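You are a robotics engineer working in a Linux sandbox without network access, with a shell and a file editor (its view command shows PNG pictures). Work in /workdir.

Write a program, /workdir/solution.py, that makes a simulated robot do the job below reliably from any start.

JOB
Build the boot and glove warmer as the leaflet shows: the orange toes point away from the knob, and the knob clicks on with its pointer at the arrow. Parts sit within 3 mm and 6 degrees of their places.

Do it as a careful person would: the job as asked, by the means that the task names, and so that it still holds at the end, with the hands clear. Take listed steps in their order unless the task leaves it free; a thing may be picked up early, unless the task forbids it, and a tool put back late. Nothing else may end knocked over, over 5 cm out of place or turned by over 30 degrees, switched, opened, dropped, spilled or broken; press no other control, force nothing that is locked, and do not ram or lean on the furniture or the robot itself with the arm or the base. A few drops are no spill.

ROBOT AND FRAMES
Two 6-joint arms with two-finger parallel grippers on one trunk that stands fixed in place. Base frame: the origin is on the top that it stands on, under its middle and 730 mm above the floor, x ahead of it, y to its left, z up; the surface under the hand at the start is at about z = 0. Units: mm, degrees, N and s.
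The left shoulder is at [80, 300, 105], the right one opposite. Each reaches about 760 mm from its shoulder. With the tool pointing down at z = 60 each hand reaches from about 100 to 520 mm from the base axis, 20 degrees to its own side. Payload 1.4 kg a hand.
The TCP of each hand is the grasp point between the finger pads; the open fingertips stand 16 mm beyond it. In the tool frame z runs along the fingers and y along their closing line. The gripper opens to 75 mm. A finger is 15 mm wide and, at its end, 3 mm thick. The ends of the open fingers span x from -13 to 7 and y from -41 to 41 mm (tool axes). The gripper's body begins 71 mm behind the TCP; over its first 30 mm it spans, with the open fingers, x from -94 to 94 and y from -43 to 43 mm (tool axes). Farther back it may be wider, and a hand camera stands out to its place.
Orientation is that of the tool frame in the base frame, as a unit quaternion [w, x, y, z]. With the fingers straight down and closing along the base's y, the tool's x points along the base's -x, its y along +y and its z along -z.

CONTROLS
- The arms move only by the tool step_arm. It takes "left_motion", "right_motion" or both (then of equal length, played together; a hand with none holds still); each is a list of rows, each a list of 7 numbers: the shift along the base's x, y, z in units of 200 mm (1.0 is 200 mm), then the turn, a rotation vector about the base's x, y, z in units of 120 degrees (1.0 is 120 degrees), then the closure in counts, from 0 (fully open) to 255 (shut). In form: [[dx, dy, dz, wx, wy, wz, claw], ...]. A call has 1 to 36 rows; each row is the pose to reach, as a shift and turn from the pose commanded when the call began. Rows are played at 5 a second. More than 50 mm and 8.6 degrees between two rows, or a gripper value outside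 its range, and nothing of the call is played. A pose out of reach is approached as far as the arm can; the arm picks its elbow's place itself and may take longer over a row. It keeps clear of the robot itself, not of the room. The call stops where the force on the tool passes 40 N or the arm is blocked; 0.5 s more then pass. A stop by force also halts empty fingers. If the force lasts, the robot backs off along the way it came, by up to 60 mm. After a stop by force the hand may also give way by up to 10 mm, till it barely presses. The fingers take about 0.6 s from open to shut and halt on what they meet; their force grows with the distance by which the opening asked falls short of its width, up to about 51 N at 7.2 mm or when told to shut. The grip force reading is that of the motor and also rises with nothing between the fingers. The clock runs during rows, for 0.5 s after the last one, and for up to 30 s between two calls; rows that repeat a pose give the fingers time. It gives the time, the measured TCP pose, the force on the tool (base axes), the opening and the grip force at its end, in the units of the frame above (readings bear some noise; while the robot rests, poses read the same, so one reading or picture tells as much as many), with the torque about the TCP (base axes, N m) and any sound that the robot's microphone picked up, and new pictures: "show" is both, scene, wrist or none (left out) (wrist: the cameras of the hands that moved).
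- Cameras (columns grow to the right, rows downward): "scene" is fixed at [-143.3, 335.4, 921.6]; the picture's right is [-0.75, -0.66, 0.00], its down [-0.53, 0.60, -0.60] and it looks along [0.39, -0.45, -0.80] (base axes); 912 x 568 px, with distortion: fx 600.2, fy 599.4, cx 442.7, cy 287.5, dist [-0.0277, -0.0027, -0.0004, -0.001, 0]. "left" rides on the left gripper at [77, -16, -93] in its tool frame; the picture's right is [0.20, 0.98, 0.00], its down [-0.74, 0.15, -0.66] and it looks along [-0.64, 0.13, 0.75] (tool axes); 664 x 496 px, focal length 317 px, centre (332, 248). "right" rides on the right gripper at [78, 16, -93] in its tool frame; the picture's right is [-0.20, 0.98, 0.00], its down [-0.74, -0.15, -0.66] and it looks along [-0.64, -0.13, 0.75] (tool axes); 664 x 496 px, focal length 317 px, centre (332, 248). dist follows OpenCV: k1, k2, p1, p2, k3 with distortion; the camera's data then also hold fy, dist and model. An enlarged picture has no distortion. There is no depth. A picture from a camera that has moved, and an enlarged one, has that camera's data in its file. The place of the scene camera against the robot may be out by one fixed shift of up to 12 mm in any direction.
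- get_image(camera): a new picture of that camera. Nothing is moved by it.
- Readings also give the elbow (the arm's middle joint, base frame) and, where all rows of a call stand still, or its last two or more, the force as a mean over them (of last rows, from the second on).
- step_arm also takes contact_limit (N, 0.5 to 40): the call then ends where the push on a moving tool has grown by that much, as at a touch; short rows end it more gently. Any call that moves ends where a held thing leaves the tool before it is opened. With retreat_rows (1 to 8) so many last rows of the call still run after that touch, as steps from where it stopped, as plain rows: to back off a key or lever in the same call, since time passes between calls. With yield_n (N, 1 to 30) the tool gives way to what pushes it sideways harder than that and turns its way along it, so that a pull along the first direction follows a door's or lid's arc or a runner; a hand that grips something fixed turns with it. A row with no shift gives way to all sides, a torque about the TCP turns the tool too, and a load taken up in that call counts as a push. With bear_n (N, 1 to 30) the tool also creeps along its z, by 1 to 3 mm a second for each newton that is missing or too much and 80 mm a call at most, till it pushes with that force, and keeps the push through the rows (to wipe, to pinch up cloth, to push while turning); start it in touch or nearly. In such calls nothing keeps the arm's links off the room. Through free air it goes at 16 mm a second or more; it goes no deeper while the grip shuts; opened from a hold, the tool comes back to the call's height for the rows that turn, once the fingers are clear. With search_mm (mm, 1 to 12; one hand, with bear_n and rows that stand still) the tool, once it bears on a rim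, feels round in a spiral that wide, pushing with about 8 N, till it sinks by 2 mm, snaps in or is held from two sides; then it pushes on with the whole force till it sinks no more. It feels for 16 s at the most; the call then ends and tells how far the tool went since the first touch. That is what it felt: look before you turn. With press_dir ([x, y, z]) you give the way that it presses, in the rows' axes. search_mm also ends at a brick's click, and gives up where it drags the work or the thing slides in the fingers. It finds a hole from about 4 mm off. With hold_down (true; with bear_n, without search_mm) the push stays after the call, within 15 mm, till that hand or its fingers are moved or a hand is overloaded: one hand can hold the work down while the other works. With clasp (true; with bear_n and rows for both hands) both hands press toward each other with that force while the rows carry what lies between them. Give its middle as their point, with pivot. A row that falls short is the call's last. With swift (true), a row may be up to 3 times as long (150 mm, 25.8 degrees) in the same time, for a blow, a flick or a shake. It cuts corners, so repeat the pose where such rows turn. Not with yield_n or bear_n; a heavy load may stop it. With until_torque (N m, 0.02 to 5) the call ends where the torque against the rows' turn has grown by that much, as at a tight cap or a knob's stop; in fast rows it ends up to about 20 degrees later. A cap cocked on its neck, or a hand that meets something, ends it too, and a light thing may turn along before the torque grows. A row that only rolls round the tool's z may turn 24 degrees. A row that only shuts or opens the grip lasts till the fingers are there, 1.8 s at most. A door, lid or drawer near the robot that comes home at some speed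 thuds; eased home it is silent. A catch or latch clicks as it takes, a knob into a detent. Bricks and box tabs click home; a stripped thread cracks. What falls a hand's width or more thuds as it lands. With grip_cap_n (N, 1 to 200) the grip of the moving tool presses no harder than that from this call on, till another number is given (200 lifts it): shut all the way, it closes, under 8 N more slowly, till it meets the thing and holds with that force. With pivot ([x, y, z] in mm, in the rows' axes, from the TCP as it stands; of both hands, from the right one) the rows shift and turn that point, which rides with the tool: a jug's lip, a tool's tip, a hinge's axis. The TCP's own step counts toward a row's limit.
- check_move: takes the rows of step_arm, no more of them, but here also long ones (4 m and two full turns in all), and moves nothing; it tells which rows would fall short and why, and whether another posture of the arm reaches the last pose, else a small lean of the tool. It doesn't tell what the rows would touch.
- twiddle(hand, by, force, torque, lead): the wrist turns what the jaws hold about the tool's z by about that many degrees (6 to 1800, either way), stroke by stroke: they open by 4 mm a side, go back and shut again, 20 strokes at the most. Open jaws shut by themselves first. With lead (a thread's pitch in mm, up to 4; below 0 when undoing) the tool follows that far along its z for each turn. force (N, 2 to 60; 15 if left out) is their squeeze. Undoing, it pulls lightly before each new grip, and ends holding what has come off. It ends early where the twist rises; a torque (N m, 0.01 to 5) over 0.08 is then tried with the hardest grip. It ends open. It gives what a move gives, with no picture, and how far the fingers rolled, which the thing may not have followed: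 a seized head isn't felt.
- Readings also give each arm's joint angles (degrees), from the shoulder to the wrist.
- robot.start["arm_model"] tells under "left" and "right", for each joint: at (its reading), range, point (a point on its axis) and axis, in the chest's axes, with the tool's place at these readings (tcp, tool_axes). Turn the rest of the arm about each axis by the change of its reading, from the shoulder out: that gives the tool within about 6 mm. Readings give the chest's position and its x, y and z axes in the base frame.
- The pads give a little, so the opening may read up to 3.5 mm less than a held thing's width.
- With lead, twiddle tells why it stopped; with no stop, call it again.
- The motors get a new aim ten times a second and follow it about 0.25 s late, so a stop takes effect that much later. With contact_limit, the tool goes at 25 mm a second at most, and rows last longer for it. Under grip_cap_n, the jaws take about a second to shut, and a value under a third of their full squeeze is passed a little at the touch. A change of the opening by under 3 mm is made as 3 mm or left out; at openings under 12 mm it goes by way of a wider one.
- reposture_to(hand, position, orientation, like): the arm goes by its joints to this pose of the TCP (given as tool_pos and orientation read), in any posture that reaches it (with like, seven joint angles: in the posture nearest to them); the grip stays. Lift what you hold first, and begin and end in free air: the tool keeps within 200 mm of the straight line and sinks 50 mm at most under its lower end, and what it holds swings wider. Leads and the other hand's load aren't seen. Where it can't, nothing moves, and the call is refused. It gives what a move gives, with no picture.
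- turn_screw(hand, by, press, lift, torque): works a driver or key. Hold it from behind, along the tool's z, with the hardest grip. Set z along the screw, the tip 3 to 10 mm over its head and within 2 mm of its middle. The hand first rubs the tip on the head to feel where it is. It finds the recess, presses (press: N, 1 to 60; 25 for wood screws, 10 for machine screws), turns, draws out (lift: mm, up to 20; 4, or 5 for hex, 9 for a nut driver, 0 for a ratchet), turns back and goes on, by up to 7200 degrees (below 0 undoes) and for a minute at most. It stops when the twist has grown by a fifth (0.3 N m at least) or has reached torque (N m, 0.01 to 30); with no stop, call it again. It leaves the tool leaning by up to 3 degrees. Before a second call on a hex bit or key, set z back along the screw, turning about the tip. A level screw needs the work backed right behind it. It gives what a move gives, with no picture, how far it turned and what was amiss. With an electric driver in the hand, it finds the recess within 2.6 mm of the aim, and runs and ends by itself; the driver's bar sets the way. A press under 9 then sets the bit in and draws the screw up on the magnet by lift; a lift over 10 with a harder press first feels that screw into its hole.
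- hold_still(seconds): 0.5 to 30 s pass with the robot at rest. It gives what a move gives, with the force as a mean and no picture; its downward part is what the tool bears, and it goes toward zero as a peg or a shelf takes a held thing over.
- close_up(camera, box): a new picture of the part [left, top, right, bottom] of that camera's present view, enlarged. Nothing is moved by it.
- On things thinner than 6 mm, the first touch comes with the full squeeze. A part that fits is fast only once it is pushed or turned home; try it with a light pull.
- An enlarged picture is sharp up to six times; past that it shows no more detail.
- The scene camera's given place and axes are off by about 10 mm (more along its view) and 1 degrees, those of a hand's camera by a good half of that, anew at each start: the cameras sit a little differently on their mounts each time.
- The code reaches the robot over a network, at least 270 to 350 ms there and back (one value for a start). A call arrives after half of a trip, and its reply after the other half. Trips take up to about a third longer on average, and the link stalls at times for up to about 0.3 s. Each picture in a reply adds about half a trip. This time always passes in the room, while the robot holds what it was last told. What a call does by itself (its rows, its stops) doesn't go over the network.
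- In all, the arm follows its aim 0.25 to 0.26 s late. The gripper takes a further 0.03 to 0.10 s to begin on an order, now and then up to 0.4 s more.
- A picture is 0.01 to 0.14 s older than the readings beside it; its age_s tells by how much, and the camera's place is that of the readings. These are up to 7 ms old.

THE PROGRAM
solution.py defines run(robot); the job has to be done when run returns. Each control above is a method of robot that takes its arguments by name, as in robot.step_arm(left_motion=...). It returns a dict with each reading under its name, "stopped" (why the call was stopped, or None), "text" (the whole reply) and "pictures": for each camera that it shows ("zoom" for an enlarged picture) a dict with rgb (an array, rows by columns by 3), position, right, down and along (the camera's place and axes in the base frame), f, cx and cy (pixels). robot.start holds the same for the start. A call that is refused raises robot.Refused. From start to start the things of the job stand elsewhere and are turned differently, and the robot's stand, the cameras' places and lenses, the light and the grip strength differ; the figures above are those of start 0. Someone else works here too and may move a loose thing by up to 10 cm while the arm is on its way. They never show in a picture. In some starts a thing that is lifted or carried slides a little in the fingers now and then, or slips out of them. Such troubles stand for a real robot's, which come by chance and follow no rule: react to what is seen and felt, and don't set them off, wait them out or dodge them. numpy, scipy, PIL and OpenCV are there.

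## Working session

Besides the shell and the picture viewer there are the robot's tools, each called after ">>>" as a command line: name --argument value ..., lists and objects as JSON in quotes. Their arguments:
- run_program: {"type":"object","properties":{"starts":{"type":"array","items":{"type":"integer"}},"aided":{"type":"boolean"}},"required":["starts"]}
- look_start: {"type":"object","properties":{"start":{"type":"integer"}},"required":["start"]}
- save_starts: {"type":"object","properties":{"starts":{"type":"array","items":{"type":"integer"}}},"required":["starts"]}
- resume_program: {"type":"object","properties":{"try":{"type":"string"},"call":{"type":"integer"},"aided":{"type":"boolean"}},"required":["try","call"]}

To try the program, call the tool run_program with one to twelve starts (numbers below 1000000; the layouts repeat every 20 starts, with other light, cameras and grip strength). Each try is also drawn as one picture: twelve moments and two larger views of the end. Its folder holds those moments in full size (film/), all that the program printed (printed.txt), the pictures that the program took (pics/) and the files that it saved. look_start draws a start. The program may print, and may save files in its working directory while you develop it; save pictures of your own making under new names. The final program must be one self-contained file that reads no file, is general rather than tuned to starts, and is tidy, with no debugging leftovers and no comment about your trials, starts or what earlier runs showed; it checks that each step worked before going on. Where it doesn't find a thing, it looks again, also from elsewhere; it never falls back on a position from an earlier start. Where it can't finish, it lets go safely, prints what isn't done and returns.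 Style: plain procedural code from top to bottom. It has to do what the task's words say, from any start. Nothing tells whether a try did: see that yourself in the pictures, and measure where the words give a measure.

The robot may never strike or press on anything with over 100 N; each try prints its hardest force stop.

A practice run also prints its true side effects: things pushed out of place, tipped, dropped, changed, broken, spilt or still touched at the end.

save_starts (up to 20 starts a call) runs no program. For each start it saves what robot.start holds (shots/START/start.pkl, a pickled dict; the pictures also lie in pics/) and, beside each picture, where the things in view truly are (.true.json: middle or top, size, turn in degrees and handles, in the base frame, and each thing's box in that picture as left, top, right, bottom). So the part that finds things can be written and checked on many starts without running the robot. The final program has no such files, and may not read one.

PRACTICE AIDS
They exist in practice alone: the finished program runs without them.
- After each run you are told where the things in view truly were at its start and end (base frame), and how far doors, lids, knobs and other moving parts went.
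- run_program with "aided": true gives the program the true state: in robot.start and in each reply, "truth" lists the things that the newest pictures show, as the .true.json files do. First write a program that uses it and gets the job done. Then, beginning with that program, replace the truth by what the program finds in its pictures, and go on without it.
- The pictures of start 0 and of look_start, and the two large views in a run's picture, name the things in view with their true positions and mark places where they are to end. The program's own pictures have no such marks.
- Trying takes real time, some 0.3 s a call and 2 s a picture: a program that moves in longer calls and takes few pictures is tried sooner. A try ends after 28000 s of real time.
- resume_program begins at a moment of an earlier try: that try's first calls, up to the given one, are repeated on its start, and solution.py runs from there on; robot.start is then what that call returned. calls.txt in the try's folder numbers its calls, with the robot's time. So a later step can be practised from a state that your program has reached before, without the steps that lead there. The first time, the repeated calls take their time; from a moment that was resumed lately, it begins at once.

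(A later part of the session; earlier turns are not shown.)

View /workdir/tmp/b.png

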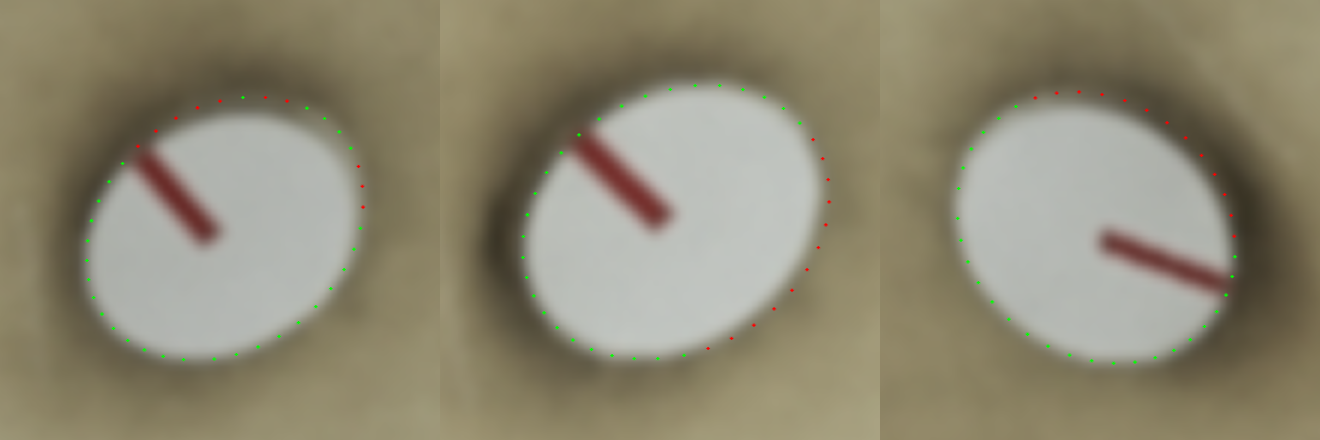

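>>> run_program --starts '[120,123,125,126,130,131,133,135]' --aided true

```text
start 120: the program ran to its end; ended at 818 s after 444 calls; force stops 0; side effects: none; picture: runs/027_start120/film.png
truly, at the start (base frame, mm): short tube middle [159.0, 9.0, 44.0], turned 46.0 degrees; short tube middle [425.0, -105.0, 44.0], turned -100.0 degrees; short tube middle [232.0, -528.0, 44.0], turned -67.0 degrees; short tube middle [267.0, -423.0, 44.0], turned -81.0 degrees; long tube middle [149.0, 214.0, 59.0], turned -169.0 degrees; boot nozzle middle [40.0, 112.0, 28.0], turned -9.0 degrees; glove nozzle middle [228.0, 117.0, 32.0], turned -14.0 degrees; long tube middle [472.0, -568.0, 59.0], turned 45.0 degrees; boot nozzle middle [146.0, -458.0, 28.0], turned -113.0 degrees; glove nozzle middle [415.0, -452.0, 32.0], turned -16.0 degrees; air filter middle [312.0, 27.0, 36.0], turned 5.0 degrees; timer knob middle [385.0, -527.0, 9.0], turned -1.0 degrees; work glove box middle [400.0, 395.0, 40.0], turned -92.0 degrees; snow boot box middle [400.0, -795.0, 60.0], turned -88.0 degrees; filter rest middle [312.0, 27.0, 9.0], turned 5.0 degrees; flower pot middle [680.0, 420.0, 60.0], turned -90.0 degrees
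truly, at the end (base frame, mm): short tube middle [297.0, -145.0, 104.0], turned 2.0 degrees; short tube middle [219.0, -297.0, 104.0], turned -130.0 degrees; short tube middle [297.0, -255.0, 104.0], turned -5.0 degrees; short tube middle [220.0, -103.0, 104.0], turned 9.0 degrees; long tube middle [297.0, -254.0, 189.0], turned 162.0 degrees; boot nozzle middle [312.0, -144.0, 258.0], turned -90.0 degrees; glove nozzle middle [220.0, -298.0, 162.0], turned -103.0 degrees; long tube middle [297.0, -144.0, 189.0], turned 108.0 degrees; boot nozzle middle [312.0, -254.0, 258.0], turned -90.0 degrees; glove nozzle middle [220.0, -102.0, 162.0], turned 45.0 degrees; air filter middle [251.0, -199.0, 52.0], turned 90.0 degrees; timer knob middle [209.0, -200.0, 69.0], turned -88.0 degrees
short tube: the left arm was held up on its way
The warmer is built.
done 12 calls 444 looks 128 real 1069 s cpu 76

start 123: the program ran to its end; ended at 941 s after 478 calls; force stops 0; side effects: none; picture: runs/027_start123/film.png
truly, at the start (base frame, mm): short tube middle [350.0, -448.0, 44.0], turned -160.0 degrees; short tube middle [342.0, -280.0, 44.0], turned -111.0 degrees; short tube middle [340.0, -535.0, 44.0], turned 26.0 degrees; short tube middle [119.0, -566.0, 44.0], turned 6.0 degrees; long tube middle [367.0, -127.0, 59.0], turned -10.0 degrees; boot nozzle middle [35.0, -106.0, 28.0], turned -148.0 degrees; glove nozzle middle [93.0, -22.0, 32.0], turned 91.0 degrees; long tube middle [191.0, -708.0, 59.0], turned -167.0 degrees; boot nozzle middle [103.0, -759.0, 28.0], turned -2.0 degrees; glove nozzle middle [242.0, -554.0, 32.0], turned -132.0 degrees; air filter middle [275.0, -151.0, 36.0], turned -1.0 degrees; timer knob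 middle [281.0, -669.0, 9.0], turned 72.0 degrees; work glove box middle [350.0, 245.0, 40.0], turned -92.0 degrees; leaflet middle [545.0, -276.0, 133.0], turned -91.0 degrees; warmer base middle [205.0, -350.0, 39.0], turned -90.0 degrees; filter rest middle [275.0, -151.0, 9.0], turned -1.0 degrees
truly, at the end (base frame, mm): short tube middle [169.0, -447.0, 104.0], turned -145.0 degrees; short tube middle [169.0, -253.0, 104.0], turned -96.0 degrees; short tube middle [248.0, -295.0, 104.0], turned 85.0 degrees; short tube middle [247.0, -405.0, 104.0], turned 51.0 degrees; long tube middle [248.0, -405.0, 189.0], turned -73.0 degrees; boot nozzle middle [263.0, -295.0, 258.0], turned -90.0 degrees; glove nozzle middle [169.0, -447.0, 162.0], turned -119.0 degrees; long tube middle [248.0, -295.0, 189.0], turned -92.0 degrees; boot nozzle middle [262.0, -405.0, 258.0], turned -89.0 degrees; glove nozzle middle [169.0, -253.0, 162.0], turned -42.0 degrees; air filter middle [202.0, -350.0, 52.0], turned -90.0 degrees; timer knob middle [159.0, -350.0, 69.0], turned -90.0 degrees; warmer base middle [205.0, -350.0, 39.0], turned -90.0 degrees
boot nozzle: the boot nozzle slipped out of the fingers
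The warmer is built.
done 12 calls 478 looks 145 real 1243 s cpu 119

start 125: the program ran to its end; ended at 754 s after 421 calls; force stops 0; side effects: none; picture: runs/027_start125/film.png
truly, at the start (base frame, mm): short tube middle [407.0, 83.0, 44.0], turned -93.0 degrees; short tube middle [351.0, 227.0, 44.0], turned 176.0 degrees; short tube middle [219.0, -291.0, 44.0], turned -70.0 degrees; short tube middle [441.0, 3.0, 44.0], turned -91.0 degrees; long tube middle [317.0, 429.0, 59.0], turned 143.0 degrees; boot nozzle middle [441.0, 169.0, 28.0], turned -100.0 degrees; glove nozzle middle [22.0, 171.0, 32.0], turned -99.0 degrees; long tube middle [374.0, -198.0, 59.0], turned 141.0 degrees; boot nozzle middle [46.0, -124.0, 28.0], turned -8.0 degrees; glove nozzle middle [190.0, -403.0, 32.0], turned 143.0 degrees; air filter middle [151.0, 179.0, 36.0], turned 13.0 degrees; timer knob middle [346.0, -290.0, 9.0], turned -166.0 degrees; filter rest middle [151.0, 179.0, 9.0], turned 13.0 degrees; snow boot box middle [400.0, -595.0, 60.0], turned -88.0 degrees; work glove box middle [400.0, 595.0, 40.0], turned -92.0 degrees; warmer base middle [255.0, 0.0, 39.0], turned -90.0 degrees
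truly, at the end (base frame, mm): short tube middle [219.0, 98.0, 104.0], turned -79.0 degrees; short tube middle [297.0, 55.0, 104.0], turned 146.0 degrees; short tube middle [219.0, -97.0, 104.0], turned 4.0 degrees; short tube middle [297.0, -55.0, 104.0], turned -76.0 degrees; long tube middle [296.0, 54.0, 189.0], turned 57.0 degrees; boot nozzle middle [312.0, 55.0, 258.0], turned -90.0 degrees; glove nozzle middle [218.0, 97.0, 162.0], turned -99.0 degrees; long tube middle [297.0, -55.0, 189.0], turned 172.0 degrees; boot nozzle middle [311.0, -55.0, 258.0], turned -90.0 degrees; glove nozzle middle [219.0, -96.0, 162.0], turned -52.0 degrees; air filter middle [251.0, -1.0, 51.0], turned -90.0 degrees; timer knob middle [209.0, 0.0, 69.0], turned -90.0 degrees; work glove box middle [400.0, 595.0, 40.0], turned -92.0 degrees; snow boot box middle [400.0, -595.0, 60.0], turned -88.0 degrees
The warmer is built.
done 12 calls 421 looks 116 real 938 s cpu 63

start 126: the program ran to its end; ended at 759 s after 421 calls; force stops 0; side effects: none; picture: runs/027_start126/film.png
truly, at the start (base frame, mm): short tube middle [84.0, -146.0, 44.0], turned 125.0 degrees; short tube middle [295.0, -575.0, 44.0], turned 130.0 degrees; short tube middle [392.0, -262.0, 44.0], turned 161.0 degrees; long tube middle [407.0, -133.0, 59.0], turned 36.0 degrees; boot nozzle middle [313.0, 11.0, 28.0], turned 80.0 degrees; glove nozzle middle [418.0, 115.0, 32.0], turned -80.0 degrees; long tube middle [396.0, -331.0, 59.0], turned 160.0 degrees; boot nozzle middle [319.0, -439.0, 28.0], turned -10.0 degrees; glove nozzle middle [155.0, -414.0, 32.0], turned -156.0 degrees; air filter middle [162.0, -15.0, 36.0], turned 4.0 degrees; timer knob middle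 [250.0, -415.0, 9.0], turned -114.0 degrees; work glove box middle [400.0, 395.0, 40.0], turned -92.0 degrees; warmer base middle [255.0, -200.0, 39.0], turned -90.0 degrees; leaflet middle [629.0, -214.0, 133.0], turned -80.0 degrees; flower pot middle [680.0, 420.0, 60.0], turned -90.0 degrees; filter rest middle [162.0, -15.0, 9.0], turned 4.0 degrees
truly, at the end (base frame, mm): short tube middle [297.0, -255.0, 104.0], turned 6.0 degrees; short tube middle [297.0, -145.0, 104.0], turned 96.0 degrees; short tube middle [219.0, -103.0, 104.0], turned -157.0 degrees; short tube middle [218.0, -297.0, 104.0], turned 130.0 degrees; long tube middle [297.0, -254.0, 189.0], turned -39.0 degrees; boot nozzle middle [313.0, -254.0, 258.0], turned -90.0 degrees; glove nozzle middle [218.0, -104.0, 162.0], turned -125.0 degrees; long tube middle [296.0, -145.0, 189.0], turned 170.0 degrees; boot nozzle middle [311.0, -145.0, 258.0], turned -90.0 degrees; glove nozzle middle [218.0, -297.0, 162.0], turned -169.0 degrees; air filter middle [251.0, -200.0, 51.0], turned 90.0 degrees; timer knob middle [209.0, -200.0, 69.0], turned -90.0 degrees; snow boot box middle [400.0, -795.0, 60.0], turned -88.0 degrees
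The warmer is built.
done 12 calls 421 looks 123 real 956 s cpu 74

start 130: the program ran to its end; ended at 709 s after 403 calls; force stops 0; side effects: none; picture: runs/027_start130/film.png
truly, at the start (base frame, mm): short tube middle [400.0, 58.0, 44.0], turned 134.0 degrees; short tube middle [386.0, 409.0, 44.0], turned 121.0 degrees; short tube middle [199.0, -28.0, 44.0], turned 46.0 degrees; short tube middle [116.0, 90.0, 44.0], turned 145.0 degrees; long tube middle [131.0, 544.0, 59.0], turned -71.0 degrees; boot nozzle middle [325.0, 598.0, 28.0], turned -103.0 degrees; glove nozzle middle [259.0, 528.0, 32.0], turned 166.0 degrees; long tube middle [300.0, -190.0, 59.0], turned -103.0 degrees; boot nozzle middle [159.0, -207.0, 28.0], turned -105.0 degrees; glove nozzle middle [466.0, -38.0, 32.0], turned -172.0 degrees; air filter middle [224.0, 392.0, 36.0], turned -33.0 degrees; timer knob middle [355.0, -55.0, 9.0], turned 152.0 degrees; snow boot box middle [402.0, -400.0, 60.0], turned -87.0 degrees; warmer base middle [255.0, 200.0, 39.0], turned -90.0 degrees; filter rest middle [224.0, 392.0, 9.0], turned -33.0 degrees; leaflet middle [631.0, 258.0, 133.0], turned -81.0 degrees
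truly, at the end (base frame, mm): short tube middle [297.0, 145.0, 104.0], turned 135.0 degrees; short tube middle [220.0, 103.0, 104.0], turned -44.0 degrees; short tube middle [297.0, 255.0, 104.0], turned 106.0 degrees; long tube middle [298.0, 146.0, 189.0], turned -173.0 degrees; boot nozzle middle [312.0, 255.0, 258.0], turned -89.0 degrees; glove nozzle middle [220.0, 297.0, 162.0], turned 107.0 degrees; long tube middle [297.0, 255.0, 189.0], turned -58.0 degrees; boot nozzle middle [313.0, 145.0, 258.0], turned -89.0 degrees; glove nozzle middle [220.0, 103.0, 162.0], turned -122.0 degrees; air filter middle [251.0, 200.0, 51.0], turned -90.0 degrees; timer knob middle [209.0, 200.0, 69.0], turned -92.0 degrees; filter rest middle [224.0, 392.0, 9.0], turned -33.0 degrees; work glove box middle [400.0, 795.0, 40.0], turned -92.0 degrees
The warmer is built.
done 12 calls 403 looks 115 real 909 s cpu 58

start 131: the program ran to its end; ended at 744 s after 390 calls; force stops 0; side effects: none; picture: runs/027_start131/film.png
truly, at the start (base frame, mm): short tube middle [335.0, -19.0, 44.0], turned 106.0 degrees; short tube middle [-22.0, -195.0, 44.0], turned -70.0 degrees; short tube middle [384.0, -310.0, 44.0], turned 138.0 degrees; short tube middle [407.0, -672.0, 44.0], turned 113.0 degrees; long tube middle [373.0, -211.0, 59.0], turned 60.0 degrees; boot nozzle middle [84.0, -104.0, 28.0], turned -131.0 degrees; glove nozzle middle [222.0, -22.0, 32.0], turned 11.0 degrees; long tube middle [372.0, -506.0, 59.0], turned -160.0 degrees; boot nozzle middle [3.0, -431.0, 28.0], turned -60.0 degrees; glove nozzle middle [4.0, -500.0, 32.0], turned 167.0 degrees; air filter middle [211.0, -152.0, 36.0], turned 6.0 degrees; timer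 knob middle [213.0, -633.0, 9.0], turned 170.0 degrees; work glove box middle [350.0, 245.0, 40.0], turned -92.0 degrees; leaflet middle [563.0, -373.0, 133.0], turned -94.0 degrees; warmer base middle [205.0, -350.0, 39.0], turned -90.0 degrees; flower pot middle [630.0, 270.0, 60.0], turned -90.0 degrees
truly, at the end (base frame, mm): short tube middle [169.0, -253.0, 104.0], turned -175.0 degrees; short tube middle [247.0, -295.0, 104.0], turned -118.0 degrees; short tube middle [169.0, -447.0, 104.0], turned 144.0 degrees; long tube middle [248.0, -405.0, 189.0], turned 15.0 degrees; boot nozzle middle [263.0, -405.0, 258.0], turned -89.0 degrees; glove nozzle middle [169.0, -254.0, 162.0], turned -4.0 degrees; long tube middle [248.0, -295.0, 189.0], turned -100.0 degrees; boot nozzle middle [262.0, -295.0, 258.0], turned -89.0 degrees; timer knob middle [159.0, -350.0, 69.0], turned -91.0 degrees; warmer base middle [205.0, -350.0, 39.0], turned -90.0 degrees
The warmer is built.
done 12 calls 390 looks 123 real 950 s cpu 69

start 133: the program ran to its end; ended at 717 s after 401 calls; force stops 0; side effects: none; picture: runs/027_start133/film.png
truly, at the start (base frame, mm): short tube middle [328.0, 334.0, 44.0], turned -33.0 degrees; short tube middle [93.0, 45.0, 44.0], turned 63.0 degrees; short tube middle [430.0, -175.0, 44.0], turned -43.0 degrees; short tube middle [277.0, -285.0, 44.0], turned 133.0 degrees; long tube middle [434.0, 141.0, 59.0], turned -21.0 degrees; boot nozzle middle [404.0, -42.0, 28.0], turned -137.0 degrees; glove nozzle middle [126.0, 131.0, 32.0], turned 1.0 degrees; long tube middle [180.0, -454.0, 59.0], turned -24.0 degrees; boot nozzle middle [311.0, -463.0, 28.0], turned 48.0 degrees; glove nozzle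 middle [380.0, -283.0, 32.0], turned -99.0 degrees; air filter middle [245.0, 82.0, 36.0], turned -17.0 degrees; timer knob middle [229.0, -383.0, 9.0], turned -21.0 degrees; work glove box middle [400.0, 495.0, 40.0], turned -92.0 degrees; warmer base middle [255.0, -100.0, 39.0], turned -90.0 degrees; leaflet middle [588.0, -101.0, 133.0], turned -88.0 degrees; filter rest middle [245.0, 82.0, 9.0], turned -17.0 degrees
truly, at the end (base frame, mm): short tube middle [219.0, -197.0, 104.0], turned -168.0 degrees; short tube middle [219.0, -3.0, 104.0], turned 122.0 degrees; short tube middle [297.0, -45.0, 104.0], turned -134.0 degrees; short tube middle [297.0, -155.0, 104.0], turned -121.0 degrees; long tube middle [298.0, -45.0, 189.0], turned -51.0 degrees; boot nozzle middle [313.0, -154.0, 258.0], turned -90.0 degrees; glove nozzle middle [219.0, -2.0, 162.0], turned -29.0 degrees; long tube middle [298.0, -154.0, 189.0], turned 80.0 degrees; boot nozzle middle [313.0, -44.0, 258.0], turned -90.0 degrees; glove nozzle middle [220.0, -198.0, 162.0], turned -69.0 degrees; air filter middle [251.0, -100.0, 52.0], turned 90.0 degrees; timer knob middle [209.0, -100.0, 69.0], turned -88.0 degrees; snow boot box middle [400.0, -695.0, 60.0], turned -88.0 degrees; work glove box middle [400.0, 495.0, 40.0], turned -92.0 degrees
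The warmer is built.
done 12 calls 401 looks 118 real 920 s cpu 63

start 135: the program ran to its end; ended at 664 s after 236 calls; force stops 0; side effects: none; picture: runs/027_start135/film.png
truly, at the start (base frame, mm): short tube middle [459.0, 318.0, 44.0], turned 152.0 degrees; short tube middle [390.0, 529.0, 44.0], turned 45.0 degrees; short tube middle [400.0, -233.0, 44.0], turned 110.0 degrees; short tube middle [480.0, 55.0, 44.0], turned 178.0 degrees; long tube middle [425.0, 191.0, 59.0], turned 23.0 degrees; boot nozzle middle [127.0, 528.0, 28.0], turned 67.0 degrees; glove nozzle middle [235.0, 566.0, 32.0], turned 171.0 degrees; long tube middle [191.0, 16.0, 59.0], turned 144.0 degrees; boot nozzle middle [258.0, -214.0, 28.0], turned -118.0 degrees; glove nozzle middle [226.0, -118.0, 32.0], turned 16.0 degrees; air filter middle [197.0, 391.0, 36.0], turned -20.0 degrees; timer knob middle [372.0, 55.0, 9.0], turned -164.0 degrees; warmer base middle [255.0, 200.0, 39.0], turned -90.0 degrees; snow boot box middle [402.0, -399.0, 60.0], turned -87.0 degrees; filter rest middle [197.0, 391.0, 9.0], turned -20.0 degrees; leaflet middle [630.0, 192.0, 133.0], turned -92.0 degrees
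truly, at the end (base frame, mm): short tube middle [459.0, 318.0, 44.0], turned 152.0 degrees; short tube middle [390.0, 529.0, 44.0], turned 45.0 degrees; short tube middle [400.0, -233.0, 44.0], turned 110.0 degrees; short tube middle [480.0, 55.0, 44.0], turned 178.0 degrees; long tube middle [425.0, 191.0, 59.0], turned 23.0 degrees; glove nozzle middle [235.0, 566.0, 32.0], turned 171.0 degrees; long tube middle [191.0, 16.0, 59.0], turned 144.0 degrees; boot nozzle middle [258.0, -214.0, 28.0], turned -118.0 degrees; glove nozzle middle [226.0, -118.0, 32.0], turned 16.0 degrees; air filter middle [197.0, 391.0, 36.0], turned -20.0 degrees; timer knob middle [372.0, 55.0, 9.0], turned -164.0 degrees; filter rest middle [197.0, 391.0, 9.0], turned -20.0 degrees; work glove box middle [400.0, 795.0, 40.0], turned -92.0 degrees
filter: the left arm has no clear way
Stopped: not found: long tube
Not fitted: 1 x filter, 1 x knob, 4 x short tube, 2 x glove nozzle, 2 x long tube, 2 x boot nozzle
done 0 calls 236 looks 63 real 567 s cpu 56
```

```bash
cd /workdir && python3 tmp/odd.py 027 | cut -c1-900
```

```text
start120 | look*1 ; c54:filter 8→41.5 ; c55:filter 12→41.4 ; SEATED filter [0.0, -0.2, 2.2, 0.6, 0.1, 0.3] ; TROUBLE c219 the left arm was held up on its way | done 12 calls 444 looks 128 real 1069 s 
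start123 | look*2 ; c54:filter 8→31.6 ; rePICK c197 glove right at [ 97 -24 0] tilt 30 $12 ; TROUBLE c338 the boot nozzle slipped out of the fingers ; look*2 ; PICK c343 boot right at [142 252 62] tilt -132 $116 TIGHT-8 STANCE -1.0 w42 ; PICK c417 boot left at [168 1 299] tilt -42 $33 STANCE 0.0 w42 | done 12 calls 478 looks 145 real 1243 s 
start125 | look*1 ; c54:filter 8→29.7 ; c88:knob 8→1.3 | done 12 calls 421 looks 116 real 938 s c
start126 | look*1 ; c57:filter 8→32.3 | done 12 calls 421 looks 123 real 956 s c
start130 | c52:filter 8→31.7 | done 12 calls 403 looks 115 real 909 s c
start131 | look*1 | done 12 calls 390 looks 123 real 950 s c
start133 | c54:filter 8→39.6 ; c55:filter 12→1.7 ; SEATED glove [-1.0, -0.5, 2.1, -0.6, -1.0, 0.1] | done 12 calls 401 looks 118 real 920 s c
start135 | look*12 ; TROUBLE c79 the left arm has no clear way ; look*40 | done 0 calls 236 looks 63 real 567 s cpu
```

```bash
cd /workdir && ls runs/027_start135 | head -30 && wc -l src/*.py
```

```text
[ctx7] run 014 (60-63,69,70,72,73 aided): 60,61,70,72,73 OK; 62 boot twisted 7deg then lost; 63 boot (35,-106) not found; 69 held up/boot (10,180)
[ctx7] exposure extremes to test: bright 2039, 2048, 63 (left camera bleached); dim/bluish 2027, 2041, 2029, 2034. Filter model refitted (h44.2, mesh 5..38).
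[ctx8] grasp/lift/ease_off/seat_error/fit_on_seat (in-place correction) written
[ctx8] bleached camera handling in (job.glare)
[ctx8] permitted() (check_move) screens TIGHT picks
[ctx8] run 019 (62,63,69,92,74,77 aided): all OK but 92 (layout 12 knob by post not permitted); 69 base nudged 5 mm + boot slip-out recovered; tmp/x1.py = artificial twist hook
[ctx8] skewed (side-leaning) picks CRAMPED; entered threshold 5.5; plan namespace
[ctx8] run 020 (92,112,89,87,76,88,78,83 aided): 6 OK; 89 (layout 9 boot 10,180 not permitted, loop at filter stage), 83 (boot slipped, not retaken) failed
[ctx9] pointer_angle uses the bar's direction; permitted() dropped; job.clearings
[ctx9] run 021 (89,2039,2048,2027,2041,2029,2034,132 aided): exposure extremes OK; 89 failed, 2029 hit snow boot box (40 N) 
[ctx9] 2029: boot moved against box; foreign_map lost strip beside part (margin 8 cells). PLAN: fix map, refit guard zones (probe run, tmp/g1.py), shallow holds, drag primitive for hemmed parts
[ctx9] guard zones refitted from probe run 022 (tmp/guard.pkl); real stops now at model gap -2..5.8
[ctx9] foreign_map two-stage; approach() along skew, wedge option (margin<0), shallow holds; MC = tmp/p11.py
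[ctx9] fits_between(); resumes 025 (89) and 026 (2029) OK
calls.pkl
calls.txt
film
film.png
look001.pkl
look002.pkl
look003.pkl
look004.pkl
look005.pkl
look006.pkl
look007.pkl
look008.pkl
look009.pkl
look010.pkl
look011.pkl
look012.pkl
look013.pkl
look014.pkl
look015.pkl
look016.pkl
look017.pkl
look018.pkl
look019.pkl
look020.pkl
look021.pkl
look022.pkl
look023.pkl
look024.pkl
look025.pkl
look026.pkl
   233 src/a_geom.py
   197 src/b_models.py
   363 src/c_vision.py
   324 src/d_detect.py
   323 src/e_motion.py
   529 src/f_task.py
   170 src/z_debug.py
  2139 total
```

```bash
cd /workdir && cut -c1-220 runs/027_start135/trace.txt | head -70
```

```text
  c1 t1.5 l n4 [397.5 297.7 194. ]  F [ 2.9 -0.9  2.9] w 75.0   
  c2 t4.5 l n11 [185.3 422.9 253.5]  F [-0.3 -0.7  1.3] w 75.0   
  c3 t5.5 l n1 [185.3 422.8 253.5]  F [-0.1 -0.2  0.8] w 75.0   
  c4 t9.2 l n14 [264.2 216.7 219.7]  F [-1.4  1.1 -2.4] w 75.0   
  c5 t12.6 l n13 [255.4  78.6 320.3]  F [0.2 0.3 1. ] w 75.0   
  c6 t13.6 l n1 [255.4  78.6 320.3]  F [-0.2  0.7  0. ] w 75.0   
  c7 t15.4 l n4 [218.4  73.1 270.4]  F [2.7 2.  0.5] w 75.0   
  c8 t16.4 l n1 [218.6  73.2 270.4]  F [ 0.2  0.7 -0.8] w 75.0   
  c9 t20.5 l n16 [330.8 540.  287.7]  F [ 0.  -4.3 -4. ] w 75.0   
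  c10 t21.5 l n1 [330.8 539.9 287.7]  F [ 0.5 -0.9 -1.3] w 75.0   
  c11 t23.7 l n6 [168.9 466.5 248.3]  F [-1.8  0.9  3.3] w 75.0   
  c12 t24.7 l n1 [168.5 466.8 248.4]  F [-0.1  0.1  0.7] w 75.0   
  c13 t26.8 l n6 [ 19.8 537.3 301.7]  F [ 3.   0.8 -3.4] w 75.0   
  c14 t27.8 l n1 [ 19.5 537.2 301.6]  F [0.4 0.7 0.1] w 75.0   
  c15 t29.5 r n4 [ 296.7 -240.9  198.2]  F [ 0.5 -1.4  0.3] w 75.0   
  c16 t32.4 r n10 [ 187.  -427.2  254.9]  F [-0.8 -2.  -0.6] w 75.0   
  c17 t33.4 r n1 [ 187.  -427.2  254.9]  F [-0.1  0.1 -0.3] w 75.0   
  c18 t37.2 r n14 [ 268.6 -221.3  219.6]  F [-0.3  1.8 -0.5] w 75.0   
  c19 t40.6 r n13 [254.2 -75.7 319.8]  F [-1.4  0.4 -1.9] w 75.0   
  c20 t41.6 r n1 [254.4 -75.6 319.4]  F [0.5 0.5 0. ] w 75.0   
  c21 t43.3 r n4 [217.4 -73.2 269.3]  F [-2.9  1.2 -3.3] w 75.0   
  c22 t44.3 r n1 [216.8 -72.5 269.1]  F [-0.5  0.2 -0.7] w 75.0   
  c23 t48.5 r n16 [ 333.1 -541.9  285.4]  F [ 0.3 -2.8  2.2] w 75.0   
  c24 t49.5 r n1 [ 332.8 -542.4  285.3]  F [0.5 0.3 0.6] w 75.0   
  c25 t51.6 r n6 [ 165.3 -466.1  250.9]  F [ 1.9 -0.6  2.1] w 75.0   
  c26 t52.6 r n1 [ 165.3 -466.1  251. ]  F [ 1.1 -1.3  0.4] w 75.0   
  c27 t54.8 r n6 [  21.1 -536.2  303.4]  F [ 1.4  0.4 -3.9] w 75.0   
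  c28 t55.8 r n1 [  21.2 -536.5  303.5]  F [ 0.6 -0.3 -0.1] w 75.0   
THING short tube [385.6 528.6  -0. ] 
THING filter [192.5 389.8 250.4] 
THING short tube [455.3 316.5   0. ] 
THING long tube [420.6 189.2  -0. ] 
THING boot nozzle [ 240.1 -210.8  331.8] 
THING glove nozzle [ 221.1 -120.6    0. ] 
THING knob [367.3  52.7 465.4] 
THING short tube [ 396.5 -237.6   -0. ] ?
THING short tube [476.5  52.2   0. ] 
THING glove nozzle [230.  566.4  -0. ] 
THING boot nozzle [136.7 521.1 516.3] 
THING base [250.2 198.1 359.9] 
missing {'short tube': 1, 'long tube': 1}
LOOK_AT c28 [ 396.5 -237.6   44. ] missing {'short tube': 1, 'long tube': 1}
  c29 t87.6 l n20 [ 30.1 651.8 244.3]  F [ 0.3 -3.4 -4.1] w 75.0   
  c30 t91.6 r n16 [ 182.5 -497.8  259.5]  F [-1.9 -1.4  2.6] w 75.0   
  c31 t95.6 r n16 [ 312.5 -425.1  243.2]  F [ 1.6 -2.   3.3] w 75.0   
  c32 t99.4 r n15 [ 417.9 -197.2  259.4]  F [2.3 0.5 2.6] w 75.0   
  c33 t100.6 r n2 [ 420.2 -197.3  208.5]  F [1.5 0.4 2.8] w 75.0   
  c34 t101.6 r n1 [ 419.9 -196.8  208.2]  F [1.5 0.4 1.1] w 75.0   
 LOOK 13 0.5s seen ['lo', 'bo', 'kn', 'sh', 'sh'] shares 0.98/44 0.97/67 1.00/30 0.95/70 0.97/58 play [-0.01 -0.03 -0.01  0.04 -0.03 -0.02] unsure []
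LOOK_AT c34 [543.  -3.  25.] missing {'long tube': 1}
  c35 t103.5 r n2 [ 417.2 -196.6  261.6]  F [ 1.7 -0.6 -0.2] w 75.0   
  c36 t107.2 r n14 [ 301.4 -501.1  260. ]  F [-1.1  0.4 -1.7] w 75.0   
  c37 t110.7 r n14 [  23.1 -646.5  245.2]  F [ 0.1 -0.5  0. ] w 75.0   
  c38 t115.6 l n20 [366.2 151.6 281.9]  F [-2.1  2.4 -4. ] w 75.0   
  c39 t117.6 l n6 [414.3  55.1 176.6]  F [-4.   0.8 -2.1] w 75.0   
  c40 t118.5 l n1 [414.2  55.2 176.6]  F [-1.2  0.2 -1.7] w 75.0   
 LOOK 14 0.6s seen ['ba', 'lo', 'gl', 'kn', 'sh'] shares 0.93/208 0.91/51 0.90/26 0.70/28 1.00/55 play [-0.09 -0.04 -0.02  0.    0.04 -0.13] unsure []
LOOK_AT c40 [ 267. -282.   25.] missing {'long tube': 1}
  c41 t121.4 l n6 [366.3 149.1 282.2]  F [ 1.1 -1.4  1.1] w 75.0   
  c42 t126.2 l n20 [ 29.1 651.9 242.6]  F [0.8 1.  0. ] w 75.0   
  c43 t130.0 r n15 [ 274.  -466.4  240.4]  F [-1.6 -0.6 -3.4] w 75.0   
  c44 t133.6 r n14 [ 274.3 -230.1  230.8]  F [ 1.2 -1.  -1.3] w 75.0   
  c45 t134.8 r n2 [ 275.2 -231.4  176.4]  F [ 0.9 -0.3  1.9] w 75.0   
  c46 t135.8 r n1 [ 275.2 -231.6  176.4]  F [0.7 0.  0.6] w 75.0   
 LOOK 15 0.5s seen ['ba', 'lo', 'bo', 'gl', 'sh', 'sh'] shares 0.83/39 0.86/18 1.00/125 0.79/57 0.95/101 0.96/79 play [-0.    0.    0.01  0.09 -0.02 -0.01] unsure []
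LOOK_AT c46 [498. 285.  25.] missing {'long tube': 1}
  c47 t137.7 r n2 [ 274.4 -231.9  224.2]  F [-0.7 -2.  -1.2] w 75.0   
  c48 t141.5 r n15 [ 265.5 -481.3  241.3]  F [-0.7  1.2 -1.7] w 75.0   
  c49 t145.1 r n14 [  24.6 -650.3  249.7]  F [ 0.7 -3.4  2.5] w 75.0   
  c50 t147.6 l n8 [259.9 539.  254.8]  F [-1.4 -1.4 -2.4] w 75.0   
```

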